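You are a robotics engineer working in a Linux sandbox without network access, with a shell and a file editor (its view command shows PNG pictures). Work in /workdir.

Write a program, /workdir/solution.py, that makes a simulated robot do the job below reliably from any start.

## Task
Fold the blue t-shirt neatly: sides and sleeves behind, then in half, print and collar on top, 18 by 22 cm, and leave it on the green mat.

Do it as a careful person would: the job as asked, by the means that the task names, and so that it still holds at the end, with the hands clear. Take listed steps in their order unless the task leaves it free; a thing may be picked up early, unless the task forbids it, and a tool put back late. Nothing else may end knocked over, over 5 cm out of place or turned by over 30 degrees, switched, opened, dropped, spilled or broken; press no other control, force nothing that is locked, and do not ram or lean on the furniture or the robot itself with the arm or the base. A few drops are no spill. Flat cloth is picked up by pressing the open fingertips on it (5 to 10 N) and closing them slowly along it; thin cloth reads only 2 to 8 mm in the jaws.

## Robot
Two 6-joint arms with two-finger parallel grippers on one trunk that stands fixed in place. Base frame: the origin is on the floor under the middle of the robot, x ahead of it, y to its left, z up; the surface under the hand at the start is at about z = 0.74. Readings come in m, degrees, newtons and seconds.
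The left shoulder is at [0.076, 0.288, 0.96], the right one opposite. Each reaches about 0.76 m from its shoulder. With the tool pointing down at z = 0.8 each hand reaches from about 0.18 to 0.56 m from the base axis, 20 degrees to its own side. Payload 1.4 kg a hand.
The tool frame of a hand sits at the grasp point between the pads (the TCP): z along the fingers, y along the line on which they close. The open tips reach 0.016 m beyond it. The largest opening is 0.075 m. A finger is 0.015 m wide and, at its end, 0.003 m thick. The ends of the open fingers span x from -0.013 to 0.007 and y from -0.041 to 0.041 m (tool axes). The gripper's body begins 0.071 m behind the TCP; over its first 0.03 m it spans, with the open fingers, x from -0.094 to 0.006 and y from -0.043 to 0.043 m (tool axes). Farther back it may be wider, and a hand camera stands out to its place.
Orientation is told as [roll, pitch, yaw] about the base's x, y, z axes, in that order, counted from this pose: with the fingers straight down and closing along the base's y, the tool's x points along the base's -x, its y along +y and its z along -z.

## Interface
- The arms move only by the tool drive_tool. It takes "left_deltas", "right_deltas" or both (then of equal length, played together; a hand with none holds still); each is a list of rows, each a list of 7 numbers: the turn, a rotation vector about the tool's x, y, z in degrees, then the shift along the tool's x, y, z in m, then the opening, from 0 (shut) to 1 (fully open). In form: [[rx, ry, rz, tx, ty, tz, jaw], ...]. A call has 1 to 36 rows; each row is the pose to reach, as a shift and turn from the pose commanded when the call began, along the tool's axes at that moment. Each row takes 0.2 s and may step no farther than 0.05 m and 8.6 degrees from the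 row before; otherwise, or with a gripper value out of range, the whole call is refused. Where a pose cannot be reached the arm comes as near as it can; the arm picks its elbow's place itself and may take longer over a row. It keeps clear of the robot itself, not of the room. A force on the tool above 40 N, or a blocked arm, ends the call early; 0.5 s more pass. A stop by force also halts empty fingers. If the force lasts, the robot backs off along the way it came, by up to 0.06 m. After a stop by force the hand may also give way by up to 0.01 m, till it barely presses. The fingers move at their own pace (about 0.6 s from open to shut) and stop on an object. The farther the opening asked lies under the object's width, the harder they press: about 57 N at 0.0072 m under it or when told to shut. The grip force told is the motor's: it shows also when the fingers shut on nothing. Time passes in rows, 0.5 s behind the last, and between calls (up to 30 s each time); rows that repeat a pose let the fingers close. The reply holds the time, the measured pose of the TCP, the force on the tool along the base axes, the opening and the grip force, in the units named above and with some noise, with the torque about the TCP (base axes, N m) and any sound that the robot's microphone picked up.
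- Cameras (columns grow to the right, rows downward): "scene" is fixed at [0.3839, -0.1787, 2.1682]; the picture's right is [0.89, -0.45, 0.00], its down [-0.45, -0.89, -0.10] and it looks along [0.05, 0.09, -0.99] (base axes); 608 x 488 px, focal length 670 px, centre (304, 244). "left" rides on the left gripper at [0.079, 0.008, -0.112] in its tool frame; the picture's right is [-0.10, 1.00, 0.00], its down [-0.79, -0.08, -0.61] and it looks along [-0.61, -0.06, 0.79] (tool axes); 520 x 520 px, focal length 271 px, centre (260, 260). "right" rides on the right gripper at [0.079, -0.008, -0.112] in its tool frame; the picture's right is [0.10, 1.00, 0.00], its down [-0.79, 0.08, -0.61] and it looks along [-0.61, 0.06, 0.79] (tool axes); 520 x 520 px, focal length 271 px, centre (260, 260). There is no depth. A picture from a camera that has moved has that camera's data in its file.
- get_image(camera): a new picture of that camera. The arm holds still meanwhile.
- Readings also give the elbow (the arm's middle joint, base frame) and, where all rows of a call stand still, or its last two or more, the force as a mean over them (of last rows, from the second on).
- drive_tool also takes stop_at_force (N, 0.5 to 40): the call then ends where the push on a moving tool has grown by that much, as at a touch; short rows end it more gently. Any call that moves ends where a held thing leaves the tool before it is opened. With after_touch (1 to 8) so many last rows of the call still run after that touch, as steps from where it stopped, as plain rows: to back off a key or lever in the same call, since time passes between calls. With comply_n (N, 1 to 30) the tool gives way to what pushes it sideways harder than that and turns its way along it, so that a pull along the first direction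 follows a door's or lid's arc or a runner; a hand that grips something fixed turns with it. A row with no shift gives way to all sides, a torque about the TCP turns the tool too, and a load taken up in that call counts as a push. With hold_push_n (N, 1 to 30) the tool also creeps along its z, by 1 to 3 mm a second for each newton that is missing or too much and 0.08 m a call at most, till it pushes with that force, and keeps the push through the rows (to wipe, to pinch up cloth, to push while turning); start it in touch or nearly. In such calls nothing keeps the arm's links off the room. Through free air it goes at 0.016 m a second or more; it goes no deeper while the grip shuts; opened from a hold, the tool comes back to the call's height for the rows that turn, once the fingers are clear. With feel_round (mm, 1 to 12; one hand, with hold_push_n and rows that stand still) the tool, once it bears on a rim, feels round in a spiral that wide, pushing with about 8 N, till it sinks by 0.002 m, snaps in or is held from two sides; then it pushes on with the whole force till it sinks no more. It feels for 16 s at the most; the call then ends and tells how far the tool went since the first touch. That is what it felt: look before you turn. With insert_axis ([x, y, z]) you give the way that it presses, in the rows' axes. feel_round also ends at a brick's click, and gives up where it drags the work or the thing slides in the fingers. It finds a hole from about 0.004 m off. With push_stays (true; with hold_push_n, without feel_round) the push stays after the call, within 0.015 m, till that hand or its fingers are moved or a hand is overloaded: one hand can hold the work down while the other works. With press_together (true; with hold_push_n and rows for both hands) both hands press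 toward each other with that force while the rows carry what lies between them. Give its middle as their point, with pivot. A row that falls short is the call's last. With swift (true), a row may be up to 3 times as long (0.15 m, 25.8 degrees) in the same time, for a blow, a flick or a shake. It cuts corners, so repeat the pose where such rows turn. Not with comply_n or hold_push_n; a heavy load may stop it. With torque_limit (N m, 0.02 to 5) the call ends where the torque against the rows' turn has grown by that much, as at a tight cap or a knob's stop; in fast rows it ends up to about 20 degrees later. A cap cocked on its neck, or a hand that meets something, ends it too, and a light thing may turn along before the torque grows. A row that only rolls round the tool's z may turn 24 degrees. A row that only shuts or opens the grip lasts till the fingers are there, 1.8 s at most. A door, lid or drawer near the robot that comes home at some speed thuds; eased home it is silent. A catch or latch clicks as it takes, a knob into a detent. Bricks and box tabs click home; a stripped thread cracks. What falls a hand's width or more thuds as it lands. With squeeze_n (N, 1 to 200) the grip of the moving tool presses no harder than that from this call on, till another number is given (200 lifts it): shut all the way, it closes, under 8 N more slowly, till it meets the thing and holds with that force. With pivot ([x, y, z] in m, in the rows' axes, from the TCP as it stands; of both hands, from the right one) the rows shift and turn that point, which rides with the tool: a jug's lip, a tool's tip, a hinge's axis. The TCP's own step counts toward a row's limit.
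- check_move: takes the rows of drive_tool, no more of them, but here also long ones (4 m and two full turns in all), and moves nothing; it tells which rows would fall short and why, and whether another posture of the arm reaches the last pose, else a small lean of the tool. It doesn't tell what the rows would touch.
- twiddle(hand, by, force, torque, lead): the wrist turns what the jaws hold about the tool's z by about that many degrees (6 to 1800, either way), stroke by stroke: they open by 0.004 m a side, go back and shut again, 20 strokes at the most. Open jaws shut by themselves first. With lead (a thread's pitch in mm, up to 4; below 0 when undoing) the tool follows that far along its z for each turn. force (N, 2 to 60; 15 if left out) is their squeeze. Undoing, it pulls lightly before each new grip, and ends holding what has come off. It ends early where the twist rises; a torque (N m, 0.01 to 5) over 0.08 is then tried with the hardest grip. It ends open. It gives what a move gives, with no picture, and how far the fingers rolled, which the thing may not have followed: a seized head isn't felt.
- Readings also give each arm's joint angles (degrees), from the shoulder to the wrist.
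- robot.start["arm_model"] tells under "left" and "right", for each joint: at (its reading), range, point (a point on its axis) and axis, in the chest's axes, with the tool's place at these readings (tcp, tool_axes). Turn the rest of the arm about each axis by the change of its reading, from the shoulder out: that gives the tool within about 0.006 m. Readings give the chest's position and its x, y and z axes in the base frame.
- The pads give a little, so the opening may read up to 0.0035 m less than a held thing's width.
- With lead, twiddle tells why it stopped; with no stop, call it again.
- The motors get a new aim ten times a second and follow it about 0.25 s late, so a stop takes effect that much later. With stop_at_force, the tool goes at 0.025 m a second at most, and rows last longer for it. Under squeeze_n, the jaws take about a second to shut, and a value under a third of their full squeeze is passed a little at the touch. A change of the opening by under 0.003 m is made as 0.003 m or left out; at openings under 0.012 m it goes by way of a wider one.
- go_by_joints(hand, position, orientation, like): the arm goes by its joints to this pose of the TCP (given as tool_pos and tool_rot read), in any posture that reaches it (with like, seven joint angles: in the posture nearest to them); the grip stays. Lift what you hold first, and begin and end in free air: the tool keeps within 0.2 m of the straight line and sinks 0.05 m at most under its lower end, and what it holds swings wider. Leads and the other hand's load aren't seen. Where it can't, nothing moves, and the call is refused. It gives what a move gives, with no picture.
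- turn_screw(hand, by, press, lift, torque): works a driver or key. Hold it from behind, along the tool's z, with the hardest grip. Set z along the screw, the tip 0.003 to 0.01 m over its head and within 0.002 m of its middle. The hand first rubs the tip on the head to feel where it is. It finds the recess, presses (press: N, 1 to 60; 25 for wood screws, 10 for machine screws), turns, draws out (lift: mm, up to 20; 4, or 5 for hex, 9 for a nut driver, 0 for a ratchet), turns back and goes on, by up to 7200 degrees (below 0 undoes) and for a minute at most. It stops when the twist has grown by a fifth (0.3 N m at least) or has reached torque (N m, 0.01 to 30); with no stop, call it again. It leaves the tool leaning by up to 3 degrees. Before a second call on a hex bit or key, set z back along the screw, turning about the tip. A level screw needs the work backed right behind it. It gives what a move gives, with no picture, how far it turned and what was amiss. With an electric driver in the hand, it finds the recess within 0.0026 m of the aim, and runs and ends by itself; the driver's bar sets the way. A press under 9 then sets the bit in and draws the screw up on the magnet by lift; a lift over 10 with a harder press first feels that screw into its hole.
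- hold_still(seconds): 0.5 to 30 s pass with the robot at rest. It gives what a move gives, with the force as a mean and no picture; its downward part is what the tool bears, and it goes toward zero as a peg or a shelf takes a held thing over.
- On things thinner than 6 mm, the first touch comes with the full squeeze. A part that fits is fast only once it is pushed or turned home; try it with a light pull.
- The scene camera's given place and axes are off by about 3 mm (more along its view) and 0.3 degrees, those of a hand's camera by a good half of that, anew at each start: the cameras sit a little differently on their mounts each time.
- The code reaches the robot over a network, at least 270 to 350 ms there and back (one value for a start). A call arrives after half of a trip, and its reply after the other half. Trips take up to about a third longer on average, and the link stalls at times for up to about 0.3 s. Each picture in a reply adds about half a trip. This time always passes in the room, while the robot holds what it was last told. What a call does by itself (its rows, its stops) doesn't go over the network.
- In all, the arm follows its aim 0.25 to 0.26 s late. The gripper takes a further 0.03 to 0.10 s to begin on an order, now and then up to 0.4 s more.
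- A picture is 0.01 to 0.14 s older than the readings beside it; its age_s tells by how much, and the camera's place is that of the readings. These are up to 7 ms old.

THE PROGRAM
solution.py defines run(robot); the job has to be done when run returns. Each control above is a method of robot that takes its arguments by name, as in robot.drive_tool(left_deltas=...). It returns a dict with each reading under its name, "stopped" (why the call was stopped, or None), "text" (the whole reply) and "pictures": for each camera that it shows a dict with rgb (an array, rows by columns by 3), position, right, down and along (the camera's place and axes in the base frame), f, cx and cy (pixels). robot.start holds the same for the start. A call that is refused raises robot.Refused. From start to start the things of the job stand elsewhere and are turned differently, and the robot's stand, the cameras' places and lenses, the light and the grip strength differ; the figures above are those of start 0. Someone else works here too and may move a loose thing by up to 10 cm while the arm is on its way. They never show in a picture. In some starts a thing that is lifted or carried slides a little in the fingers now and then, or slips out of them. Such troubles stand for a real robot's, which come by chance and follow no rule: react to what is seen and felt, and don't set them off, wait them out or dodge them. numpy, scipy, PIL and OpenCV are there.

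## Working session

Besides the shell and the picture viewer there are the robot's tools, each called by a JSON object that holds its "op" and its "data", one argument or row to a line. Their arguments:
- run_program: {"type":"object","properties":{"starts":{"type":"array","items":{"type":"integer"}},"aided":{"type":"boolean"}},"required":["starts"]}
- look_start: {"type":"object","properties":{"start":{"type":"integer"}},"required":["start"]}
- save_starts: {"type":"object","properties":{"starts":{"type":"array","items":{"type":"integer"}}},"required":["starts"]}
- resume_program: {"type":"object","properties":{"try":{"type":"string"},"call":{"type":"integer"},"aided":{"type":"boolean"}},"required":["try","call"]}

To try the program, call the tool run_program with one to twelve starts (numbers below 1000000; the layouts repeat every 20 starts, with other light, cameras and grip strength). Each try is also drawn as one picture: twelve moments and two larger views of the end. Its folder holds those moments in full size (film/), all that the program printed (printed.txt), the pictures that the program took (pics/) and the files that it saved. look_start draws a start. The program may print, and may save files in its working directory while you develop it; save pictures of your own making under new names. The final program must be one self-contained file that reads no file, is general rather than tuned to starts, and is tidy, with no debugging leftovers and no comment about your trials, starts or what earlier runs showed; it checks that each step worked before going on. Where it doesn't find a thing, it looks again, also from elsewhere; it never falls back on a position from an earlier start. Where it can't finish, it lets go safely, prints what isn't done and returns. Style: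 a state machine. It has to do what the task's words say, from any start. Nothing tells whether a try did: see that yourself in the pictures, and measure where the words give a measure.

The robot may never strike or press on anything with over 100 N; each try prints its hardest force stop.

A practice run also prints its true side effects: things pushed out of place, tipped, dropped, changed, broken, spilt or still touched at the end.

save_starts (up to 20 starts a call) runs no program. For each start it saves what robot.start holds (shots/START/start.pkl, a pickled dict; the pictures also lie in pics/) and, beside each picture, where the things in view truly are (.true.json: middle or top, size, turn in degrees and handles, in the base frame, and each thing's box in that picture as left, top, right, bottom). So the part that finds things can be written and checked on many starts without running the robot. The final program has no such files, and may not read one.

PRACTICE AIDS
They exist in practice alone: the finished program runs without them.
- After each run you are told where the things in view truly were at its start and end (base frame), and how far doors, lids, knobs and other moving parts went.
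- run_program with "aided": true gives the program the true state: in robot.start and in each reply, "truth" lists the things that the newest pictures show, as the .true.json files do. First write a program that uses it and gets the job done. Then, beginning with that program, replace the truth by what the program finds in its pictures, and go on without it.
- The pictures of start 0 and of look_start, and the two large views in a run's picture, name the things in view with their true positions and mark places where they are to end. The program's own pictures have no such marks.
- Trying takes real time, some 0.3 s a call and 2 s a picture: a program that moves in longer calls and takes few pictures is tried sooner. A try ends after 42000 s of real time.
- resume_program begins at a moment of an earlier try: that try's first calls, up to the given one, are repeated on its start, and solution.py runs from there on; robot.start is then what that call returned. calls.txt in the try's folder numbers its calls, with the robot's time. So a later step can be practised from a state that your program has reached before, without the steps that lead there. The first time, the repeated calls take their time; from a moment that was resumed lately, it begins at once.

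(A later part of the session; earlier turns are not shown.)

```bash
cd /workdir && cat src/c_motion.py
```

```text
# ---------------------------------------------------------------- moving

# A pose is an array: the fingertips' x, y, z, the hand's yaw, the way the fingers lean
# (degrees toward x and toward y) and the gap between them.
XY, Z, YAW, LEAN, GAP = slice(0, 2), 2, 3, slice(4, 6), 6
DOWN = np.diag([-1.0, 1.0, -1.0])
TIP = np.array([-0.003, 0, 0.016])
OPENING = 0.075
HOVER_Z, TRAVEL_Z = 0.778, 0.83
LINK_RADIUS, WRIST_LEVER = 0.05, 0.18
# Balls (tool x, y, z, radius) round camera, gripper and wrist, to keep off the robot's front.
HULL = np.array([(0.079, 0, -0.112, 0.02), (-0.094, 0.043, -0.085, 0.006),
                 (-0.094, -0.043, -0.085, 0.006), (0, 0, -0.09, 0.051), (0, 0, -0.19, 0.051)])
FRONT_X, FRONT_Y = 0.167, 0.45
FINGER = np.array([(x, y, z) for back, wide, z in ((-0.013, 0.003, 0.016), (-0.06, 0.029, -0.058),
                                                   (-0.06, 0.029, -0.072))
                   for x in (back, 0.007) for y in (0, wide)])
PALM = np.array(list(itertools.product((0.009, -0.05), (-0.05, 0.05), (-0.065, -0.14))))


def pose(place, z, yaw, lean=(0, 0), gap=0.0):
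    return np.array([*place, z, yaw, *lean, gap], float)


def changed(old, part, value):
    new = old.copy()
    new[part] = value
    return new


def leaning(lean):
    return Rotation.from_rotvec([lean[1], -lean[0], 0], degrees=True).as_matrix()


def orientation(of):
    return leaning(of[LEAN]) @ Rotation.from_euler("z", of[YAW], degrees=True).as_matrix() @ DOWN


def hull(of):
    return of[:3] + (HULL[:, :3] - TIP) @ orientation(of).T


def overhang(of):
    """How far the lowest corner of the fingertips lies under their middle."""
    return abs(orientation(of)[2, :2]) @ [0.01, of[GAP] / 2]


def choose(options, room):
    """Of each hand's possible lists of poses, the earliest that keep the arms `room` apart."""
    balls = [[np.array([hand.balls(p) for p in poses]) for poses in lists]
             for hand, lists in options.items()]
    for picks in sorted(itertools.product(*map(range, map(len, balls))), key=sum):
        if len(picks) == 2:
            one, other = balls[0][picks[0]][:, :, None], balls[1][picks[1]][:, None]
            apart = np.linalg.norm(one[..., :3] - other[..., :3], axis=-1)
            if (apart - one[..., 3] - other[..., 3]).min() < room:
                continue
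        return {hand: lists[pick] for (hand, lists), pick in zip(options.items(), picks)}
    return None


class Hand:
    """One arm: its geometry, what it reads, and what it was last told."""

    def __init__(self, name, start):
        self.name, self.side = name, 1 if name == "left" else -1
        self.wrist_error = np.zeros(3)
        model, chest = start["arm_model"][name], np.array(start["chest position"])
        points, axes = np.array(model["point"]) + chest, np.array(model["axis"], float)
        tool = np.array(model["tool_axes"]).T
        wrist = points[6] + axes[6] * ((points[5] - points[6]) @ axes[6])
        self.base = points[0][:2]
        self.wrist = tool.T @ (wrist - model["tcp"] - chest)
        out = unit(wrist[:2] - self.base)
        chain = np.array([((p[:2] - self.base) @ out, p[2]) for p in (*points[[1, 3, 4]], wrist)])
        links = np.diff(chain, axis=0)
        self.shoulder, self.lengths = chain[0], np.hypot(*links.T)
        slopes = np.array([bearing(link) for link in links])
        pitch, roll = self._pitch_and_roll(out, tool)
        self.last_link = slopes[2] - pitch
        self.roll_sign = np.sign(axes[6] @ tool[:, 2])
        self.zeros = np.array(model["at"])[[3, 4, 6]] - [*-np.diff(slopes), self.roll_sign * roll]
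        self.read(start)
        self.take_over()

    @staticmethod
    def _pitch_and_roll(out, tool):
        pitch = bearing((tool[:2, 2] @ out, tool[2, 2]))
        cosine, sine = heading(pitch)
        across = np.r_[-sine * out, cosine]
        return pitch, bearing((-tool[:, 0] @ across, tool[:, 1] @ across))

    def wrist_axes(self, tcp, tool):
        out = unit((tcp + tool @ self.wrist)[:2] - self.base)
        sideways = np.array([-out[1], out[0], 0])
        return np.array([sideways, unit(np.cross(sideways, tool[:, 2])), tool[:, 2]])

    def error(self, tcp, tool):
        """The turn and the shift from the hand as it is read to the hand as it truly lies."""
        turn = self.wrist_error @ self.wrist_axes(tcp, tool)
        return (Rotation.from_rotvec(turn).as_matrix(),
                WRIST_LEVER * np.cross(turn, tool[:, 2] - DOWN[:, 2]))

    def read(self, reply):
        self.tcp = np.array(reply[self.name + "_tool_pos"])
        self.tool = Rotation.from_euler("xyz", reply[self.name + "_tool_rot"],
                                        degrees=True).as_matrix() @ DOWN
        self.gap = reply[self.name + "_finger_gap"]
        self.force = np.array(reply[self.name + "_contact_force"])

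    @property
    def measured(self):
        turn, shift = self.error(self.tcp, self.tool)
        tool = turn @ self.tool
        fingers = tool[:, 2]
        lean = heading(bearing(fingers)) * np.degrees(np.arccos(np.clip(-fingers[2], -1, 1)))
        tip = self.tcp + shift + tool @ TIP
        yaw = self.unwound(bearing((leaning(lean).T @ tool @ DOWN)[:, 0]), tip[:2])
        return pose(tip[:2], tip[2], yaw, lean, self.gap)

    def take_over(self, gap=None):
        """Go on from where the hand is, as the robot does after a call that ended early."""
        self.command = self.tcp, self.tool
        self.aim = changed(self.measured, GAP, self.gap if gap is None else gap)

    def find_creep(self):
        """A held push shifts the command along the fingers; the risen hand tells how far."""
        fingers = self.tool[:, 2]
        shift = fingers * (self.measured[Z] + 0.005 - self.aim[Z]) / fingers[2]
        self.aim = self.aim + np.r_[shift, 0, 0, 0, 0]
        self.command = self.command[0] + shift, self.command[1]

    def unwound(self, yaw, place):
        outward = bearing(place - self.base)
        return outward + wrap(yaw - outward)

    def as_command(self, target):
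        tool = orientation(target)
        tcp = target[:3] - tool @ TIP
        turn, shift = self.error(tcp, tool)
        return tcp - shift, turn.T @ tool

    def row(self, aim, tcp, tool):
        """A row of drive_tool that leads from the present command to another."""
        here, axes = self.command
        return [*Rotation.from_matrix(axes.T @ tool).as_rotvec(degrees=True).tolist(),
                *(axes.T @ (tcp - here)).tolist(), float(np.clip(aim[GAP] / OPENING, 0, 1))]

    def _solve(self, target):
        """The angles of elbow, wrist bend and wrist roll for a pose, and points along the arm."""
        tcp, tool = self.as_command(target)
        wrist = tcp + tool @ self.wrist
        outward = wrist[:2] - self.base
        pitch, roll = self._pitch_and_roll(unit(outward), tool)
        upper, fore, last = self.lengths
        wrist = np.array([np.hypot(*outward), wrist[2]])
        span = wrist - self.shoulder - last * heading(pitch + self.last_link)
        cosine = (span @ span - upper ** 2 - fore ** 2) / (2 * upper * fore)
        bend = np.degrees(np.arccos(np.clip(cosine, -1, 1)))
        slope = bearing(span) + bearing([upper, 0] + fore * heading(bend))
        angles = [bend, slope - bend - pitch - self.last_link, self.roll_sign * roll]
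        chain = np.vstack([self.shoulder + np.linspace(upper * heading(slope), span, 7),
                           wrist + 0.06 * heading(pitch + 90)])
        return wrap(self.zeros + angles), np.c_[self.base + chain[:, :1] * unit(outward), chain[:, 1]]

    def joints(self, target):
        return self._solve(target)[0]

    def balls(self, target):
        """Balls (x, y, z, radius) round forearm, wrist and hand at a pose."""
        arm = self._solve(target)[1]
        return np.vstack([np.c_[arm, [LINK_RADIUS] * len(arm)], np.c_[hull(target), HULL[:, 3]]])

    def reaches(self, target, margin=0):
        elbow, bend, roll = self.joints(target)
        return elbow > 32 + 2 * margin and abs(bend) < 85 - margin and abs(roll) < 115 - margin

    @staticmethod
    def intrusion(target):
        """How far the hand would stand into the robot's front."""
        balls = hull(target)
        ahead = abs(balls[:, 1]) - HULL[:, 3] < FRONT_Y
        return np.max((FRONT_X + HULL[:, 3] - balls[:, 0]) * ahead, initial=0)

    def eased(self, target):
        """The pose, leant, turned and shifted outward as far as the arm needs for it."""
        target = target.copy()
        for _ in range(60):
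            if self.reaches(target):
                target[0] += self.intrusion(target)
                return target
            outward = target[XY] - self.base
            if abs(self.joints(target)[2]) >= 115:
                target[YAW] -= np.sign(target[YAW] - bearing(outward))
            else:
                target[LEAN] += unit(outward)
        raise Trouble("a place is out of reach")

    def give(self, place):
        """How far the soft arm gives, in m for each N that it presses down there."""
        return 0.011 * np.sum((place - self.base) ** 2)

    def can_press(self, target):
        deepest = TABLE_Z - 7 * self.give(target[XY])
        return (abs(target[YAW] - bearing(target[XY] - self.base)) < 150
                and target[0] > 0.215 and not self.intrusion(target)
                and all(self.reaches(changed(target, Z, z), 3) for z in (deepest, HOVER_Z)))

    def postures(self, places, yaws, turns, leans, gap, tilt=(0, 0)):
        """The ways to press at places, both fingertips level but for `tilt`; most upright first."""
        ways = {}
        for turn in turns:
            along = np.asarray(yaws, float) + turn
            along += self.unwound(along[0], places[0]) - along[0]
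            poses = [{lean: pose(place, CLOTH_Z, yaw, lean * heading(yaw) + tilt, gap)
                      for lean in leans} for place, yaw in zip(places, along)]
            usable = [[lean for lean in leans if self.can_press(at[lean])] for at in poses]
            for wish in leans if all(usable) else ():
                picks = tuple(min(here, key=lambda lean: abs(lean - wish)) for here in usable)
                ways[picks, turn] = [at[lean] for at, lean in zip(poses, picks)]
        return [ways[key] for key in sorted(ways, key=lambda key: np.square(key[0]).sum())]


class Arms:
    """Both arms, moved together through poses."""

    def __init__(self, robot):
        self.robot = robot
        self.left, self.right = self.hands = [Hand(name, robot.start) for name in ("left", "right")]

    def move(self, paths, step=0.045, settle=0, **options):
        """Take hands through their lists of poses, in rows no longer than `step`."""
        hands = list(paths)
        rows, last = [], np.array([hand.aim for hand in hands])
        for waypoint in zip(*paths.values()):
            goal = np.array([hand.eased(target) for hand, target in zip(hands, waypoint)])
            way = goal - last
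            count = max(1, int(np.ceil(max(np.linalg.norm(way[:, :3], axis=1).max() / step,
                                           np.linalg.norm(way[:, 3:6], axis=1).max() / 7.5))))
            for k in range(1, count + 1):
                rows.append([hand.eased(p) for hand, p in zip(hands, last + way * k / count)])
            last = goal
        self._play(hands, rows + rows[-1:] * settle, options)

    @staticmethod
    def _commands(hands, rows):
        """The rows as (aims, commands), split where a step would be too long for the robot."""
        steps = [([hand.aim for hand in hands], [hand.command for hand in hands])]
        for row in rows:
            ways = [(a, b[0] - a[0], Rotation.from_matrix(a[1].T @ b[1]).as_rotvec())
                    for a, b in zip(steps[-1][1], map(Hand.as_command, hands, row))]
            count = 1 + int(max(max(np.linalg.norm(shift) / 0.049, np.linalg.norm(turn) / 0.148)
                                for _, shift, turn in ways))
            for t in np.arange(1, count + 1) / count:
                steps.append((row, [(a[0] + t * shift, a[1] @ Rotation.from_rotvec(t * turn).as_matrix())
                                    for a, shift, turn in ways]))
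        return steps[1:]

    def _play(self, hands, rows, options):
        steps, shortfall = self._commands(hands, rows), 0
        while steps:
            batch = steps[:36]
            reply = self.robot.drive_tool(**options, **{
                hand.name + "_deltas": [hand.row(aims[k], *commands[k]) for aims, commands in batch]
                for k, hand in enumerate(hands)})
            for hand in self.hands:
                hand.read(reply)
            short = re.search(r"row (\d+): [^;]*; short by ([\d.]+) m", reply["text"])
            if short:
                batch, shortfall = batch[:int(short[1])], shortfall + float(short[2])
            if reply["stopped"] or shortfall > 0.04:
                for hand in hands:
                    hand.take_over(0.0 if hand.aim[GAP] == 0 else None)
                reason = reply["stopped"] or "a hand could not reach its pose"
                raise (Slip if "left the tool" in reason else Trouble)(reason)
            for hand, aim, command in zip(hands, *batch[-1]):
                hand.aim, hand.command = aim, command
            steps = steps[len(batch):]

    def hover(self, targets):
        """Bring hands up, across, and down to just above their poses on the table."""
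        self.move({hand: [changed(hand.aim, Z, max(hand.aim[Z], TRAVEL_Z)),
                          changed(target, Z, TRAVEL_Z), changed(target, Z, HOVER_Z)]
                   for hand, target in targets.items()}, settle=1)

    def press(self, targets, push):
        """From hovering, ease the fingertips down and press them on the cloth with `push` N."""
        paths = {}
        for hand, target in targets.items():
            lag = changed(hand.aim - hand.measured, GAP, 0)
            lag[Z] += overhang(target)
            heights = 0.018, 0.01, 0.006, 0.002, -0.001, -0.6 * push * hand.give(target[XY])
            paths[hand] = [changed(target, Z, target[Z] + height) + lag for height in heights]
        self.move(paths, step=0.014)
        self.move({hand: [hand.aim] for hand in targets}, settle=4, hold_push_n=push)

    def wipe(self, paths, push):
        """Take pressing hands along their paths, and make up for what they trail behind."""
        level = {hand: hand.aim[Z] + push * hand.give(hand.aim[XY]) for hand in paths}
        self.move({hand: [changed(p, Z, level[hand] - push * hand.give(p[XY])) for p in poses[1:]]
                   for hand, poses in paths.items()}, step=0.013, settle=1, hold_push_n=push)
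        for _ in range(2):
            lags = {hand: poses[-1][XY] - hand.measured[XY] for hand, poses in paths.items()}
            if max(map(np.linalg.norm, lags.values())) < 0.008:
                break
            self.move({hand: [changed(hand.aim, XY, hand.aim[XY] + lag)] for hand, lag in lags.items()},
                      step=0.013, settle=1, hold_push_n=push)

    def shut(self, inward, push):
        """Close the pressed fingers slowly, so that the tip on the cloth stays where it is."""
        paths = {}
        for hand, way in inward.items():
            stretch = 0.6 * push * hand.give(hand.aim[XY]) * unit(hand.aim[XY] - hand.base)
            change = np.r_[0.35 * hand.aim[GAP] * way - stretch, -0.0015, 0, 0, 0, -hand.aim[GAP]]
            paths[hand] = [hand.aim + t * change for t in np.arange(1, 7) / 6]
        try:
            self.move(paths, settle=1, hold_push_n=push)
        except Slip:
            self.move({hand: [changed(changed(hand.aim, Z, hand.aim[Z] - push * hand.give(hand.aim[XY])),
                                      GAP, 0)] for hand in paths}, settle=2)

    def release(self, hands, stroke=(0, 0)):
        """Open the fingers, stroke the cloth's end down the way it is to fall, and rise."""
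        self.move({hand: [changed(hand.aim, GAP, 0.03)] for hand in hands})
        self.move({hand: [hand.aim + np.r_[stroke, rise, 0, 0, 0, 0] for rise in (0, 0.05)]
                   for hand in hands}, step=0.025)

    def rise(self, hands, height, push):
        """Stop pressing, and raise the fingertips by `height` from where they are."""
        paths = {}
        for hand in hands:
            here = changed(hand.aim, XY, hand.measured[XY])
            unloaded = hand.aim[Z] + push * hand.give(here[XY]) + 0.008
            paths[hand] = [changed(here, Z, unloaded), changed(here, Z, unloaded + height)]
        self.move(paths, step=0.02)
        for hand in hands:
            hand.find_creep()

    def park(self):
        """Swing both arms out of the scene camera's way."""
        paths = {hand: [changed(hand.aim, Z, max(hand.aim[Z], TRAVEL_Z)),
                        pose((0.30, 0.38 * hand.side), 0.93, 45 * hand.side, gap=0.04),
                        pose((0.20, 0.53 * hand.side), 0.96, 45 * hand.side, gap=0.04)]
                 for hand in self.hands}
        paths = {hand: path for hand, path in paths.items()
                 if np.linalg.norm(hand.aim[:3] - path[-1][:3]) > 0.03}
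        if paths:
            self.move(paths, step=0.048)
        for hand in paths:
            if np.linalg.norm(hand.aim[:3] - hand.measured[:3]) > 0.02:
                hand.take_over()

    def overlook(self):
        """Hold both hand cameras high over the table, and give their views."""
        self.move({hand: [pose((0.29, 0.22 * hand.side), 0.96, 0, gap=OPENING)]
                   for hand in self.hands}, settle=1)
        return [self.view(hand) for hand in self.hands]

    def scene(self):
        return View(self.robot.get_image(camera="scene")["pictures"]["scene"])

    def view(self, hand, picture=None):
        """A hand camera's picture, with the camera where it truly lies."""
        finger = FINGER + [0, hand.gap / 2, 0]
        view = View(picture or self.robot.get_image(camera=hand.name)["pictures"][hand.name],
                    [hand.tcp + part @ hand.tool.T for part in (finger, finger * [1, -1, 1], PALM)])
        turn, shift = hand.error(hand.tcp, hand.tool)
        view.position = hand.tcp + shift + turn @ (view.position - hand.tcp)
        view.axes = view.axes @ turn.T
        return view

    def calibrate(self, hand, view, shirt, mat):
        """Learn how the wrist lies off its readings, from the outlines of shirt and mat."""
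        axes = hand.wrist_axes(hand.tcp, hand.tool)
        edges = []
        for pixels, outline in ((view.blue_edge, shirt), (view.green_edge, mat)):
            points, depth = view.on_table(pixels)
            edges.append((pixels[(depth < 0.7) & (abs(distance_outside(points, outline)) < 0.15)],
                          outline))

        def misfit(x):
            turn = Rotation.from_rotvec(x[:3] @ axes).as_matrix()
            position = hand.tcp + x[3:] + turn @ (view.position - hand.tcp)
            parts = []
            for pixels, outline in edges:
                points, depth = view.on_table(pixels, CLOTH_Z, turn, position)
                parts.append(distance_outside(points, outline) / (0.0015 + 0.003 * depth))
            return np.concatenate(parts)

        x = robust_fit(misfit, np.array([0.06] * 3 + [0.01] * 3))
        fits = abs(misfit(x)) < 1.5
        if fits.sum() < 100 or fits.mean() < 0.7:
            return False
        hand.wrist_error += x[:3]
        hand.take_over()
        return True
```

```bash
cd /workdir && sed -n 1,420p src/d_job.py
```

```text
# ---------------------------------------------------------------- the job

NEAR, FAR = -1, 1
UNFOLDED = 0.3, 0.3
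HALF_WIDTH = WIDTH / 2 - 0.003
PINCH_N, SLIDE_N = 6, 3
LEANS = [0] + [sign * lean for lean in range(6, 43, 6) for sign in (1, -1)]
PINCH_TURNS = 90, -90, 102, -78, 78, -102, 112, -68, 68, -112
SHOULDER_LEANS = 28, 32, 36, 40
# The outer fingertip stands on the table this far beside the cloth, leaning so it is the lower.
BESIDE = 0.013
Layers = collections.namedtuple("Layers", "height tilt least_gap")
SINGLE = Layers(0.003, 3.5, 0.001)
SHOULDER = Layers(0.005, 4.5, 0.0018)
PACKAGE = Layers(0.008, 14, 0.004)
# A side's two ends: where they are taken, how deep, and between which v they are looked for.
SLEEVE = (0.256, 0.337), 0.021, (0.27, 0.48)
HEM = (0.1655, 0.018), 0.023, (0.012, 0.05)
SHOULDER_INSET, SHOULDER_DEPTH, SHOULDER_TOE, SHOULDER_SLACK = 0.018, 0.03, 10, 0.003
HALF_TOP, HALF_END, HALF_SHORT, HALF_STROKE = 0.12, 0.035, 0.028, 0.03
PACKAGE_DEPTH, PACKAGE_LIFT, PACKAGE_SHEAR = 0.033, 0.028, 0.008
TOLERANCE = 0.025

# A place on the cloth's edge, in the shirt's frame: the point, the way out of the cloth in degrees,
# how far in the inner fingertip goes, the outline there and how far off that may be in u and v.
Spot = collections.namedtuple("Spot", "edge outward depth outline layers doubt",
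                              defaults=[SINGLE, (0.015, 0.015)])
Grip = collections.namedtuple("Grip", "pose depth frame")


class State(enum.Enum):
    FIND = "find the shirt and the mat"
    LOOK = "see how the shirt lies"
    SQUARE = "slide the shirt to where its near side can be taken"
    FOLD_NEAR = "fold the near side and sleeve behind"
    DRAW_IN = "slide the shirt to where its far side can be taken"
    FOLD_FAR = "fold the far side and sleeve behind"
    TURN = "turn the collar toward the robot"
    FOLD_HALF = "fold the shirt in half"
    TO_MAT = "lay the folded shirt on the mat"
    CHECK = "check the folded shirt"
    DONE = "done"


def arc(start, end, top):
    """Poses from start to end, over an arc that rises to the height `top`."""
    poses = []
    for angle in np.linspace(0, np.pi, 15)[2:]:
        foot = start[Z] if angle < np.pi / 2 else end[Z]
        between = start + (end - start) * (1 - np.cos(angle)) / 2
        poses.append(changed(between, Z, foot + max(top - foot, 0) * np.sin(angle)))
    return poses


class Job:
    """The state machine. Every action ends in LOOK, which decides from what it sees how to go on."""

    def __init__(self, robot):
        self.robot, self.arms = robot, Arms(robot)
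        self.left, self.right = self.arms.hands
        self.sight = self.shirt = self.mat = self.mat_corners = self.size = None
        self.outline = self.silhouette = SHIRT
        self.creases = {NEAR: UNFOLDED, FAR: UNFOLDED}
        self.side_in_work, self.halving = None, False
        self.to_do = [State.FOLD_NEAR, State.FOLD_FAR, State.FOLD_HALF, State.TO_MAT]

    def run(self):
        state, visits = State.FIND, collections.Counter()
        while state is not State.DONE:
            visits[state] += 1
            if visits[state] > (24 if state is State.LOOK else 4):
                self.give_up(state)
                return
            try:
                state = getattr(self, state.name.lower())()
            except (Trouble, self.robot.Refused) as trouble:
                print(f"Could not {state.value}: {trouble}")
                self.let_go()
                state = State.LOOK if self.shirt else State.FIND

    # ------------------------------------------------------------ states

    def find(self):
        pictures = self.robot.start["pictures"]
        if self.sight is None and self.find_flat(Sight(View(pictures["scene"]))):
            views = [self.arms.view(hand, pictures[hand.name]) for hand in self.arms.hands]
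            unknown = self.calibrate(self.arms.hands, views)
        elif self.find_flat(self.survey()):
            unknown = self.arms.hands
        else:
            raise Trouble("no shirt lies spread out")
        if unknown:
            self.calibrate(unknown, self.arms.overlook())
        return State.LOOK

    def look(self):
        self.sight = self.survey()
        self.mat, self.mat_corners = self.sight.mat()
        box, size = box_round(self.sight.cloth, self.shirt.angle)
        if self.halving and size.max() < 1.5 * LENGTH:
            self.shirt, self.size, self.outline = box, size, rectangle(*size)
            on_mat = distance_outside(box.world(self.outline), self.mat_corners).max() < -0.002
            self.to_do = [] if on_mat else [State.TO_MAT]
            return State.CHECK if on_mat else State.TO_MAT
        self.fit_shirt()
        self.silhouette = self.shirt.local(self.sight.silhouette(self.shirt.world(self.outline)))
        loose = [fold for side, fold in ((NEAR, State.FOLD_NEAR), (FAR, State.FOLD_FAR))
                 if self.loose_ends(side)]
        self.to_do = loose + [State.FOLD_HALF, State.TO_MAT]
        if State.FOLD_NEAR in loose:
            return State.FOLD_NEAR if self.side_spots(NEAR) else State.SQUARE
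        if State.FOLD_FAR in loose:
            return State.FOLD_FAR if self.side_spots(FAR) else State.DRAW_IN
        return State.FOLD_HALF if self.shoulder_spots() else State.TURN

    def square(self):
        goal = self.clear_of_mat(Frame((0.495, -0.08), 0), 0.04)
        lead = np.sign((goal.origin - self.shirt.origin) @ self.shirt.u)
        self.slide([((0.06 * lead, 0.33), (0.02 * lead, 0.035)), ((0, 0.33), (-0.06, 0.035))], goal)
        return State.LOOK

    def fold_near(self):
        self.fold_side(NEAR, (HALF_WIDTH, HALF_WIDTH))
        return State.LOOK

    def draw_in(self):
        goal = self.clear_of_mat(Frame((0.305, -0.08), 2), 0.035)
        self.slide([((-0.045, 0.36), (-0.045, 0.05))], goal, gap=0.03)
        return State.LOOK

    def fold_far(self):
        self.fold_side(FAR, 2 * HALF_WIDTH - np.clip(self.creases[NEAR], HALF_WIDTH - 0.01, HALF_WIDTH + 0.012))
        return State.LOOK

    def turn(self):
        goal = self.clear_of_mat(Frame((0.683, 0), 90), 0.015)
        self.slide([((0.02, 0.38), (-0.02, 0.13)), ((0.02, 0.38), (-0.02, 0.17))], goal,
                   height=0.748, margin=0.015)
        return State.LOOK

    def fold_half(self):
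        spots = self.shoulder_spots()
        grips = self.pinch(spots, SHOULDER_LEANS)
        self.halving = True
        self.carry(self.half_arcs(spots, grips), -HALF_STROKE * self.shirt.v)
        return State.LOOK

    def to_mat(self):
        hand, quarters = self.right, round(wrap(self.shirt.angle - self.mat.angle) / 90)
        goal = Frame(self.mat.origin, self.mat.angle + 90 * quarters)
        across, along = self.shirt.local(goal.origin)
        side, half = np.sign(across), self.size[0] / 2
        edge = np.array([side * half, np.clip(0.06 * along / max(abs(across), 0.01) - 0.01, -0.04, 0.03)])
        spot = Spot(edge, 90 - 90 * side, PACKAGE_DEPTH, self.outline, PACKAGE, (0.015, 0.0005))
        grip = self.pinch({hand: spot})[hand]
        held = side * (HALF_WIDTH - 0.008), grip.frame.local(grip.pose[XY])[1]
        start = changed(grip.pose, Z, TABLE_Z + PACKAGE_LIFT)
        end = changed(start, XY, goal.world(held) + grip.frame.origin - self.shirt.origin)
        end[YAW] += wrap(goal.angle - self.shirt.angle)
        self.arms.move({hand: [start, end]}, step=0.015, settle=1)
        lag = np.clip(end[XY] - hand.measured[XY], -0.03, 0.03)
        self.arms.move({hand: [changed(changed(end, XY, end[XY] + lag), Z, TABLE_Z + 0.02)]},
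                       step=0.01, settle=1)
        self.arms.release([hand])
        return State.LOOK

    def check(self):
        width, length = 100 * self.size
        print(f"The folded shirt lies on the mat and measures {width:.1f} by {length:.1f} cm.")
        if abs(self.size - (WIDTH, LENGTH)).max() > TOLERANCE:
            print("Not done: it is not of the size asked for.")
        if not self.sight.shows_print(self.shirt.world(self.outline)):
            print("Not done: its print does not show on top.")
        return State.DONE

    def let_go(self):
        """Lower and release whatever the hands hold."""
        shut = [hand for hand in self.arms.hands if hand.aim[GAP] == 0]
        if shut:
            with contextlib.suppress(Trouble, self.robot.Refused):
                self.arms.move({hand: [changed(hand.aim, Z, min(hand.aim[Z], TABLE_Z + 0.04))]
                                for hand in shut}, step=0.02)
            with contextlib.suppress(Trouble, self.robot.Refused):
                self.arms.release(shut)

    def give_up(self, state):
        self.let_go()
        with contextlib.suppress(Trouble, self.robot.Refused):
            self.arms.park()
        print(f"Gave up trying to {state.value}.")
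        print("Not done: " + "; ".join(step.value for step in self.to_do) + ".")

    # ------------------------------------------------------------ where things are

    def survey(self):
        """Look with the arms out of the way; failing that, also with the hands' cameras."""
        self.arms.park()
        scene = self.arms.scene()
        sight = Sight(scene)
        if not sight.shows_both:
            sight = Sight(scene, *self.arms.overlook())
        if not sight.shows_both:
            raise Trouble("the shirt or the mat is not in sight")
        return sight

    def find_flat(self, sight):
        self.sight = sight
        if not sight.shows_both:
            return False
        _, frame, _ = sight.match(lambda: SHIRT, range(-180, 180, 5))
        covered = drawn(frame.world(SHIRT))
        if area(sight.blue & covered) < 0.35 * area(covered):
            return False
        self.shirt, (self.mat, self.mat_corners) = frame, sight.mat()
        return True

    def calibrate(self, hands, views):
        """Calibrate the hands' wrists; gives those whose views did not do for it."""
        return [hand for hand, view in zip(self.arms.hands, views) if hand in hands
                and not self.arms.calibrate(hand, view, self.shirt.world(SHIRT), self.mat_corners)]

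    def fit_shirt(self):
        """Find the shirt anew, and with it the crease of the side that was last worked on."""
        side, angles = self.side_in_work, self.shirt.angle + np.arange(-30, 31, 5)
        if side is None:
            _, self.shirt, _ = self.sight.match(lambda: self.outline, angles)
            return
        best = 0
        for guess in ((HALF_WIDTH, HALF_WIDTH), (HALF_WIDTH, 0.24), (0.2, 0.07), UNFOLDED):
            share, frame, more = self.sight.match(
                lambda *more: with_creases({**self.creases, side: np.add(guess, more)}),
                angles, (0.02, 0.02))
            if share >= best:
                best, self.shirt, crease = share, frame, np.add(guess, more)
            if share > 0.9:
                break
        self.creases[side], self.side_in_work = crease, None
        self.outline = with_creases(self.creases)

    def loose_ends(self, side):
        """The spots, for the left hand the sleeve and for the right the hem, that still stick out."""
        silhouette, ends = self.silhouette, {}
        for hand, (corner, depth, (low, high)) in ((self.left, SLEEVE), (self.right, HEM)):
            corner, outward = np.multiply(corner, (side, 1)), 90 - 90 * side
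            beyond = silhouette[(side * silhouette[:, 0] > HALF_WIDTH + 0.035)
                                & (low < silhouette[:, 1]) & (silhouette[:, 1] < high)]
            if distance_outside(corner[None], self.outline)[0] < 0.003:
                ends[hand] = Spot(corner, outward, depth, self.outline)
            elif len(beyond):
                ends[hand] = Spot(beyond[np.argmax(side * beyond[:, 0])], outward, depth, silhouette)
        return ends

    def side_spots(self, side):
        """The loose ends of a side, each with a hand that reaches it."""
        ends = self.loose_ends(side)
        ways = [ends]
        if len(ends) == 1 or self.halving:
            ways += [{hand: spot} for spot in ends.values() for hand in self.arms.hands]
        return next((spots for spots in ways if self.plan_pinch(spots)), None)

    def shoulder_spots(self):
        """The two shoulders, if the hands can take them and carry them to the hem."""
        if abs(wrap(self.shirt.angle - 90)) > 12:
            return None
        silhouette, spots = self.silhouette, {}
        u, v = silhouette.T
        for hand in self.arms.hands:
            across = hand.side * (np.max(hand.side * u[v > 0.37]) - SHOULDER_INSET)
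            edge = np.array([across, v[abs(u - across) < 0.007].max()])
            edge[1] = np.clip(edge[1], 0.41, 0.435)
            spots[hand] = Spot(edge, 90 - hand.side * SHOULDER_TOE, SHOULDER_DEPTH, silhouette, SHOULDER)
        plan = self.plan_pinch(spots, SHOULDER_LEANS)
        if not plan:
            return None
        arcs = self.half_arcs(spots, {hand: Grip(plan[hand], SHOULDER_DEPTH, self.shirt) for hand in plan})
        return spots if max(np.hypot(*hand.eased(arcs[hand][-1])[LEAN]) for hand in arcs) < 52 else None

    def half_arcs(self, spots, grips):
        """The ways of the hands that hold the shoulders, over to the hem."""
        u, v = spots[self.left].outline.T
        middle = (u[v < 0.06].min() + u[v < 0.06].max()) / 2
        middle -= PACKAGE_SHEAR * np.sign(self.shirt.local(self.mat.origin)[0])
        apart = spots[self.left].edge[0] - spots[self.right].edge[0] - 2 * SHOULDER_SLACK
        arcs = {}
        for hand, grip in grips.items():
            place = self.shirt.world((middle + hand.side * apart / 2, grip.depth + HALF_SHORT))
            end = changed(changed(grip.pose, XY, place), Z, TABLE_Z + HALF_END)
            arcs[hand] = arc(changed(grip.pose, Z, TABLE_Z + 0.015), end, TABLE_Z + HALF_TOP)
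        return arcs

    def clear_of_mat(self, frame, margin):
        """The frame, shifted to the left as far as the shirt needs to keep off the mat's rim."""
        overlap = self.mat_corners[:, 1].max() + margin - frame.world(self.outline)[:, 1].min()
        return Frame(frame.origin + (0, max(overlap, 0)), frame.angle)

    def arrive(self, targets):
        """Hover over the targets, and make sure that nothing was moved meanwhile."""
        self.arms.hover(targets)
        if self.sight.has_moved(self.arms.scene()):
            raise Trouble("the shirt or the mat has been moved")

    def relocate(self, hand, frame, spot):
        """The shirt's frame as a hand's own camera sees it round a spot."""
        view = self.arms.view(hand)
        points = frame.local(view.on_table(view.blue_edge, TABLE_Z + spot.layers.height)[0])
        points = points[np.linalg.norm(points - spot.edge, axis=1) < 0.09]
        if len(points) < 15:
            return frame
        return Frame(frame.world(shift_onto(points, spot.outline, np.array(spot.doubt))), frame.angle)

    # ------------------------------------------------------------ handling cloth

    def plan_pinch(self, spots, inward_leans=None):
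        """Poses with one fingertip on the cloth and one beside its edge."""
        options = {}
        for hand, spot in spots.items():
            angle, gap = self.shirt.angle + spot.outward, spot.depth + BESIDE
            place = self.shirt.world(spot.edge) + heading(angle) * (gap / 2 - spot.depth)
            turns, leans = ([90 * hand.side], inward_leans) if inward_leans else (PINCH_TURNS, LEANS)
            options[hand] = hand.postures([place], [angle], turns, leans, gap,
                                          -spot.layers.tilt * heading(angle))
        plan = choose(options, 0.02)
        return plan and {hand: poses[0] for hand, poses in plan.items()}

    def pinch(self, spots, inward_leans=None):
        """Take the cloth at its spots; a hand that comes up empty tries again, deeper."""
        grips = {}
        for deeper in (0, 0.004, 0.008):
            spots_now = {hand: spot._replace(depth=spot.depth + deeper) for hand, spot in spots.items()}
            plan = self.plan_pinch(spots_now, inward_leans)
            if not plan:
                raise Trouble("the cloth's edge is out of reach")
            targets = {hand: target for hand, target in plan.items() if hand not in grips}
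            (self.arms.hover if deeper else self.arrive)(targets)
            grips.update(self.take(targets, spots_now))
            empty = [hand for hand in spots if hand.gap < spots[hand].layers.least_gap]
            if not empty:
                return grips
            self.arms.release(empty)
            grips = {hand: grip for hand, grip in grips.items() if hand not in empty}
        raise Trouble("the fingers keep coming up empty")

    def take(self, targets, spots):
        """From hovering, press the fingertips down astride the cloth's edge, shut them and rise."""
        frames = {hand: self.relocate(hand, self.shirt, spots[hand]) for hand in targets}
        targets = {hand: target + np.r_[frames[hand].origin - self.shirt.origin, -0.002, 0, 0, 0, 0]
                   for hand, target in targets.items()}
        self.arms.press(targets, PINCH_N)
        depths, inward = {}, {}
        for hand in targets:
            spot = spots[hand]
            inward[hand] = -heading(self.shirt.angle + spot.outward)
            edge = self.relocate(hand, frames[hand], spot).world(spot.edge)
            depth = (hand.measured[XY] - edge) @ inward[hand] + hand.gap / 2
            depths[hand] = np.clip(depth, spot.depth - 0.007, spot.depth + 0.007)
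        self.arms.shut(inward, PINCH_N)
        grips = {hand: Grip(changed(changed(target, XY, hand.measured[XY]), GAP, 0), depths[hand],
                            frames[hand]) for hand, target in targets.items()}
        self.arms.rise(targets, 0.008, PINCH_N)
        return grips

    def carry(self, arcs, stroke=(0, 0)):
        """Carry held cloth over its arcs and let go. If it slips before the top, lay it back."""
        try:
            self.arms.move(arcs, step=0.027, settle=1)
        except Slip:
            print("The cloth slipped out of a hand.")
            hand, poses = max(arcs.items(), key=lambda item: np.ptp(item[1], axis=0)[XY].max())
            at = int(np.argmin([np.linalg.norm(p[:3] - hand.measured[:3]) for p in poses]))
            rest = slice(at, None) if at > len(poses) / 2 else slice(at, None, -1)
            self.arms.move({hand: poses[rest] for hand, poses in arcs.items()}, step=0.027, settle=1)
        self.arms.release(arcs, stroke)

    def fold_side(self, side, crease):
        """Fold a side in along a line that runs at u = `crease`, at the hem and at the shoulder."""
        spots, arcs = self.side_spots(side), {}
        grips = self.pinch(spots)
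        self.side_in_work, outward = side, side * self.shirt.u
        for hand, grip in grips.items():
            u, v = spots[hand].edge
            flap = side * u - grip.depth - np.interp(v, (0, 0.42), crease)
            start = changed(grip.pose, Z, TABLE_Z + 0.006)
            end = pose(start[XY] - outward * (1.67 * flap + 0.021), TABLE_Z + 0.031, start[YAW],
                       10 * outward)
            arcs[hand] = arc(start, end, start[Z] + 0.85 * flap)
        self.carry(arcs)

    def plan_slide(self, contacts, goal, margin, gap, turns):
        """Each hand's poses on the way of the shirt to a goal, or None."""
        middle, turn = np.mean(contacts, 0), wrap(goal.angle - self.shirt.angle)
        frames = [Frame.through(middle, (1 - t) * self.shirt.world(middle) + t * goal.world(middle),
                                self.shirt.angle + t * turn) for t in np.linspace(0, 1, 7)]
        frames[1:] = [self.clear_of_mat(frame, margin) for frame in frames[1:]]
        angles = [frame.angle for frame in frames]
        return choose({hand: hand.postures([frame.world(contact) for frame in frames], angles,
                                           turns, LEANS, gap)
                       for hand, contact in zip(self.arms.hands, contacts)}, 0.03)

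    def slide(self, contacts, goal, height=0.744, margin=0.01, gap=0.05,
              turns=(90, -90, 0, 180, 45, -45, 135, -135)):
        """Slide the shirt toward a goal under both hands, on the first pair of contacts that serves."""
        for share, pair in itertools.product((1, 0.6, 0.3), contacts):
            middle = np.mean(pair, 0)
            stop = Frame.through(middle, (1 - share) * self.shirt.world(middle) + share * goal.world(middle),
                                 self.shirt.angle + share * wrap(goal.angle - self.shirt.angle))
            plan = self.plan_slide(pair, stop, margin, gap, turns)
            if plan:
                break
        else:
            raise Trouble("the hands cannot reach along the way")
        self.arrive({hand: poses[0] for hand, poses in plan.items()})
        self.arms.press({hand: changed(poses[0], Z, height) for hand, poses in plan.items()}, SLIDE_N)
        self.arms.wipe(plan, SLIDE_N)
        self.shirt = stop
        self.arms.rise(plan, 0.05, SLIDE_N)


def run(robot):
```

```bash
cd /workdir && sed -n 421,900p src/d_job.py; cat dev/devlog.py dev/hooks.py
```

```text
    Job(robot).run()

# ---- development hooks
import time as _time
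_log=open('log.txt','w')
def LOG(*a):
    _log.write(' '.join(np.array2string(np.asarray(x,float),precision=3,suppress_small=True,separator=',',max_line_width=999).replace(' ','') if isinstance(x,(np.ndarray,tuple)) else (f'{x:.4g}' if isinstance(x,float) else str(x)) for x in a)+'\n'); _log.flush()
class Spy:
    def __init__(s,robot): s.robot=robot; s.start=robot.start; s.n=0; s.truth=None; s.Refused=robot.Refused; s.t=0
    def __getattr__(s,name):
        def f(**kw):
            r=getattr(s.robot,name)(**kw); s.n+=1
            if name=='drive_tool':
                s.t=r['time_s']
                LOG(f"   #{s.n} t={r['time_s']} rows={len(kw.get('left_deltas') or kw.get('right_deltas'))}",*[f"{h[0]}:{r[h+'_tool_pos']}{r[h+'_tool_rot']} F{r[h+'_contact_force']} g{r[h+'_finger_gap']}".replace(', ',',') for h in ('left','right') if h+'_deltas' in kw],r['stopped'] or '',*[l for l in r['text'].split('\n') if 'reach' in l or 'sound' in l or 'heard' in l])
            elif name=='get_image':
                t=r.get('truth'); t=t.get('things',t) if isinstance(t,dict) else t
                for x in t or []:
                    if 'neck' in x: s.truth=x
                x=s.truth
                LOG(f"   #{s.n} pic {kw['camera']}",*([str([x['own_corners'],x['neck'],x['top_z'],x['lies_open']]).replace(' ','')] if x and kw['camera']=='scene' else []))
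            return r
        return f

def _hook(cls,name,after):
    f=getattr(cls,name)
    def g(s,*a,**k):
        r=f(s,*a,**k); after(s,r,*a,**k); return r
    setattr(cls,name,g)
def _look(s,r):
    d=distance_outside(s.shirt.local(s.sight.cloth_edge),s.outline)
    LOG('LOOK',s.shirt.origin,s.shirt.angle,'near',np.array(s.creases[-1]),'far',np.array(s.creases[1]),'in',float(np.mean(abs(d)<0.006)),'out',float(d.max()),'size',s.size if s.size is None else np.array(s.size),'mat',s.mat.origin,'->',r.name)
    if s.size is not None: LOG('  fill',float(area(s.sight.cloth)/np.prod(s.size)))
_hook(Job,'look',_look)
_hook(Job,'relocate',lambda s,r,hand,frame,spot:LOG('  seen',hand.name,frame.local(r.origin)))
def _take(s,r,targets,spots):
    for hand,g in r.items(): LOG('  TOOK',hand.name,'want',float(spots[hand].depth),'depth',float(g.depth),'gap',float(hand.gap),'at',g.frame.local(g.pose[XY]),'edge',spots[hand].edge,'pose',g.pose)
_hook(Job,'take',_take)
_hook(Job,'plan_slide',lambda s,r,*a:r and LOG('SLIDE',*[p[k] for p in r.values() for k in (0,-1)]))
_hook(Arms,'calibrate',lambda s,r,hand,*a:LOG('cal',r,np.degrees(hand.wrist_error)))
_hook(Arms,'press',lambda s,r,t,p:[LOG('  pressed',h.name,h.measured) for h in t])
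def _release(s,hands,*a,f=Arms.release):
    LOG('  RELEASE',*[h.measured for h in hands],*[h.aim[:3] for h in hands])
    if PICS:
        for h in hands: s.view(h)
    f(s,hands,*a)
Arms.release=_release
PICS=True
_print=print
def print(*a): _print(*a); LOG('PRINT',*a)
def run(robot):
    if 'vary' in globals(): vary(robot)
    Job(Spy(robot)).run()
```

```bash
cd /workdir && ls; ls runs 2>/dev/null | tail -12; cat dev/summ.py; python dev/summ.py runs/016* 2>&1 | cut -c1-260
```

```text
dev
pics
runs
shots
solution.py
src
start0
014_start111
015_start111
016_start123
016_start126
016_start127
016_start129
016_start130
016_start132
016_start134
016_start135
016_start138
016_start139
import sys,re
for r in sys.argv[1:]:
    out=[]; cr=''
    for l in open(r+'/log.txt'):
        w=l.split()
        if l.startswith('LOOK'):
            st=w[-1].replace('FOLD_','')
            out.append(f"| {st}"+(f" a{float(w[2]):.0f}" if st in('HALF','TO_MAT','CHECK') else '')+(f" {w[12]}" if w[12]!='None' else '')); cr=w[4]+w[6]
        elif 'TOOK' in l: out.append(f"{w[1][0]}{float(w[5])*1000:.0f}/{float(w[7])*1000:.1f}")
        elif l.startswith('PRINT') and 'measures' not in l: out.append('!'+l[6:70].strip())
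        elif 'left the tool' in l: out.append('(slip)')
    print(r[-3:],cr.replace('0.','.'),' '.join(out).replace('[0.','[.').replace(',0.',',.'))
123 [.083,.083][.093,.09] | NEAR l24/2.1 r23/2.1 | DRAW_IN | FAR l21/1.8 r24/2.4 | TURN | HALF a92 l29/3.2 r28/1.0 r34/2.4 | TO_MAT a90 [.182,.208] r31/5.3 | CHECK a90 [.184,.208]
126 [.092,.082][.089,.103] | NEAR l21/2.0 r26/2.3 | DRAW_IN | FAR l17/2.0 r24/2.0 | TURN | HALF a94 l27/2.6 r30/0.0 r30/1.0 r31/2.3 | TO_MAT a92 [.191,.213] r33/6.3 | CHECK a92 [.191,.213]
127 [.082,.086][.095,.096] | NEAR l18/1.9 r20/2.7 | DRAW_IN | FAR l20/1.9 r21/2.1 | TURN | HALF a89 l29/3.2 r23/0.0 r35/1.9 | TO_MAT a87 [.191,.213] r30/6.3 | CHECK a94 [.196,.214]
129 [.095,.088][.082,.085] | NEAR l20/1.6 r24/2.3 | DRAW_IN | FAR l25/2.3 r24/2.3 | TURN | HALF a91 l27/2.3 r28/3.0 | TO_MAT a91 [.184,.214] r28/3.9 r30/3.7 r35/5.1 | CHECK a95 [.183,.216]
130 [.093,.086][.078,.099] | NEAR l22/1.6 r23/2.3 | DRAW_IN | FAR l22/2.1 r23/2.3 | TURN | HALF a92 l25/0.0 r30/2.5 l41/2.5 | TO_MAT a96 [.201,.224] r29/3.0 r32/3.7 r48/6.0 | TO_MAT a119 [.192,.225] r29/5.5 | TO_MAT a113 [.193,.226] r31/5.7 | CHECK a97 [.19,.2
132 [.083,.086][.083,.106] | SQUARE | NEAR l23/2.0 r22/2.0 | DRAW_IN | FAR l20/2.3 r24/4.3 | TURN | HALF a95 l31/3.9 r28/3.9 | TO_MAT a94 [.194,.209] r33/5.1 | CHECK a93 [.2,.215]
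134 [.094,.087][.085,.1] | SQUARE | NEAR l21/1.9 r24/2.1 | DRAW_IN | FAR l20/2.3 r27/2.1 | TURN | HALF a94 l29/2.3 r31/2.9 | TO_MAT a90 [.186,.206] r33/5.0 | CHECK a95 [.194,.22]
135 [.086,.093][.098,.085] | NEAR l21/1.8 r20/0.7 r27/3.0 | DRAW_IN | FAR l19/2.1 r27/4.1 | TURN | HALF a86 l29/2.5 r29/0.0 r27/2.1 | TO_MAT a79 [.197,.226] r28/2.8 r30/3.5 r36/4.4 | CHECK a94 [.198,.233] !Not done: its print does not show on top.
138 [.084,.085][.089,.098] | NEAR l24/2.1 r26/2.2 | DRAW_IN | FAR l19/2.2 r23/2.0 | TURN | HALF a95 l31/2.9 r31/2.5 | TO_MAT a97 [.187,.224] r30/4.3 | CHECK a90 [.19,.222]
139 [.087,.08][.089,.088] | SQUARE | NEAR l21/2.2 r23/2.2 | DRAW_IN | FAR l20/2.4 r24/2.9 | TURN | HALF a90 l29/2.4 r26/3.8 | TO_MAT a91 [.182,.209] r31/5.5 | CHECK a92 [.182,.211]
```

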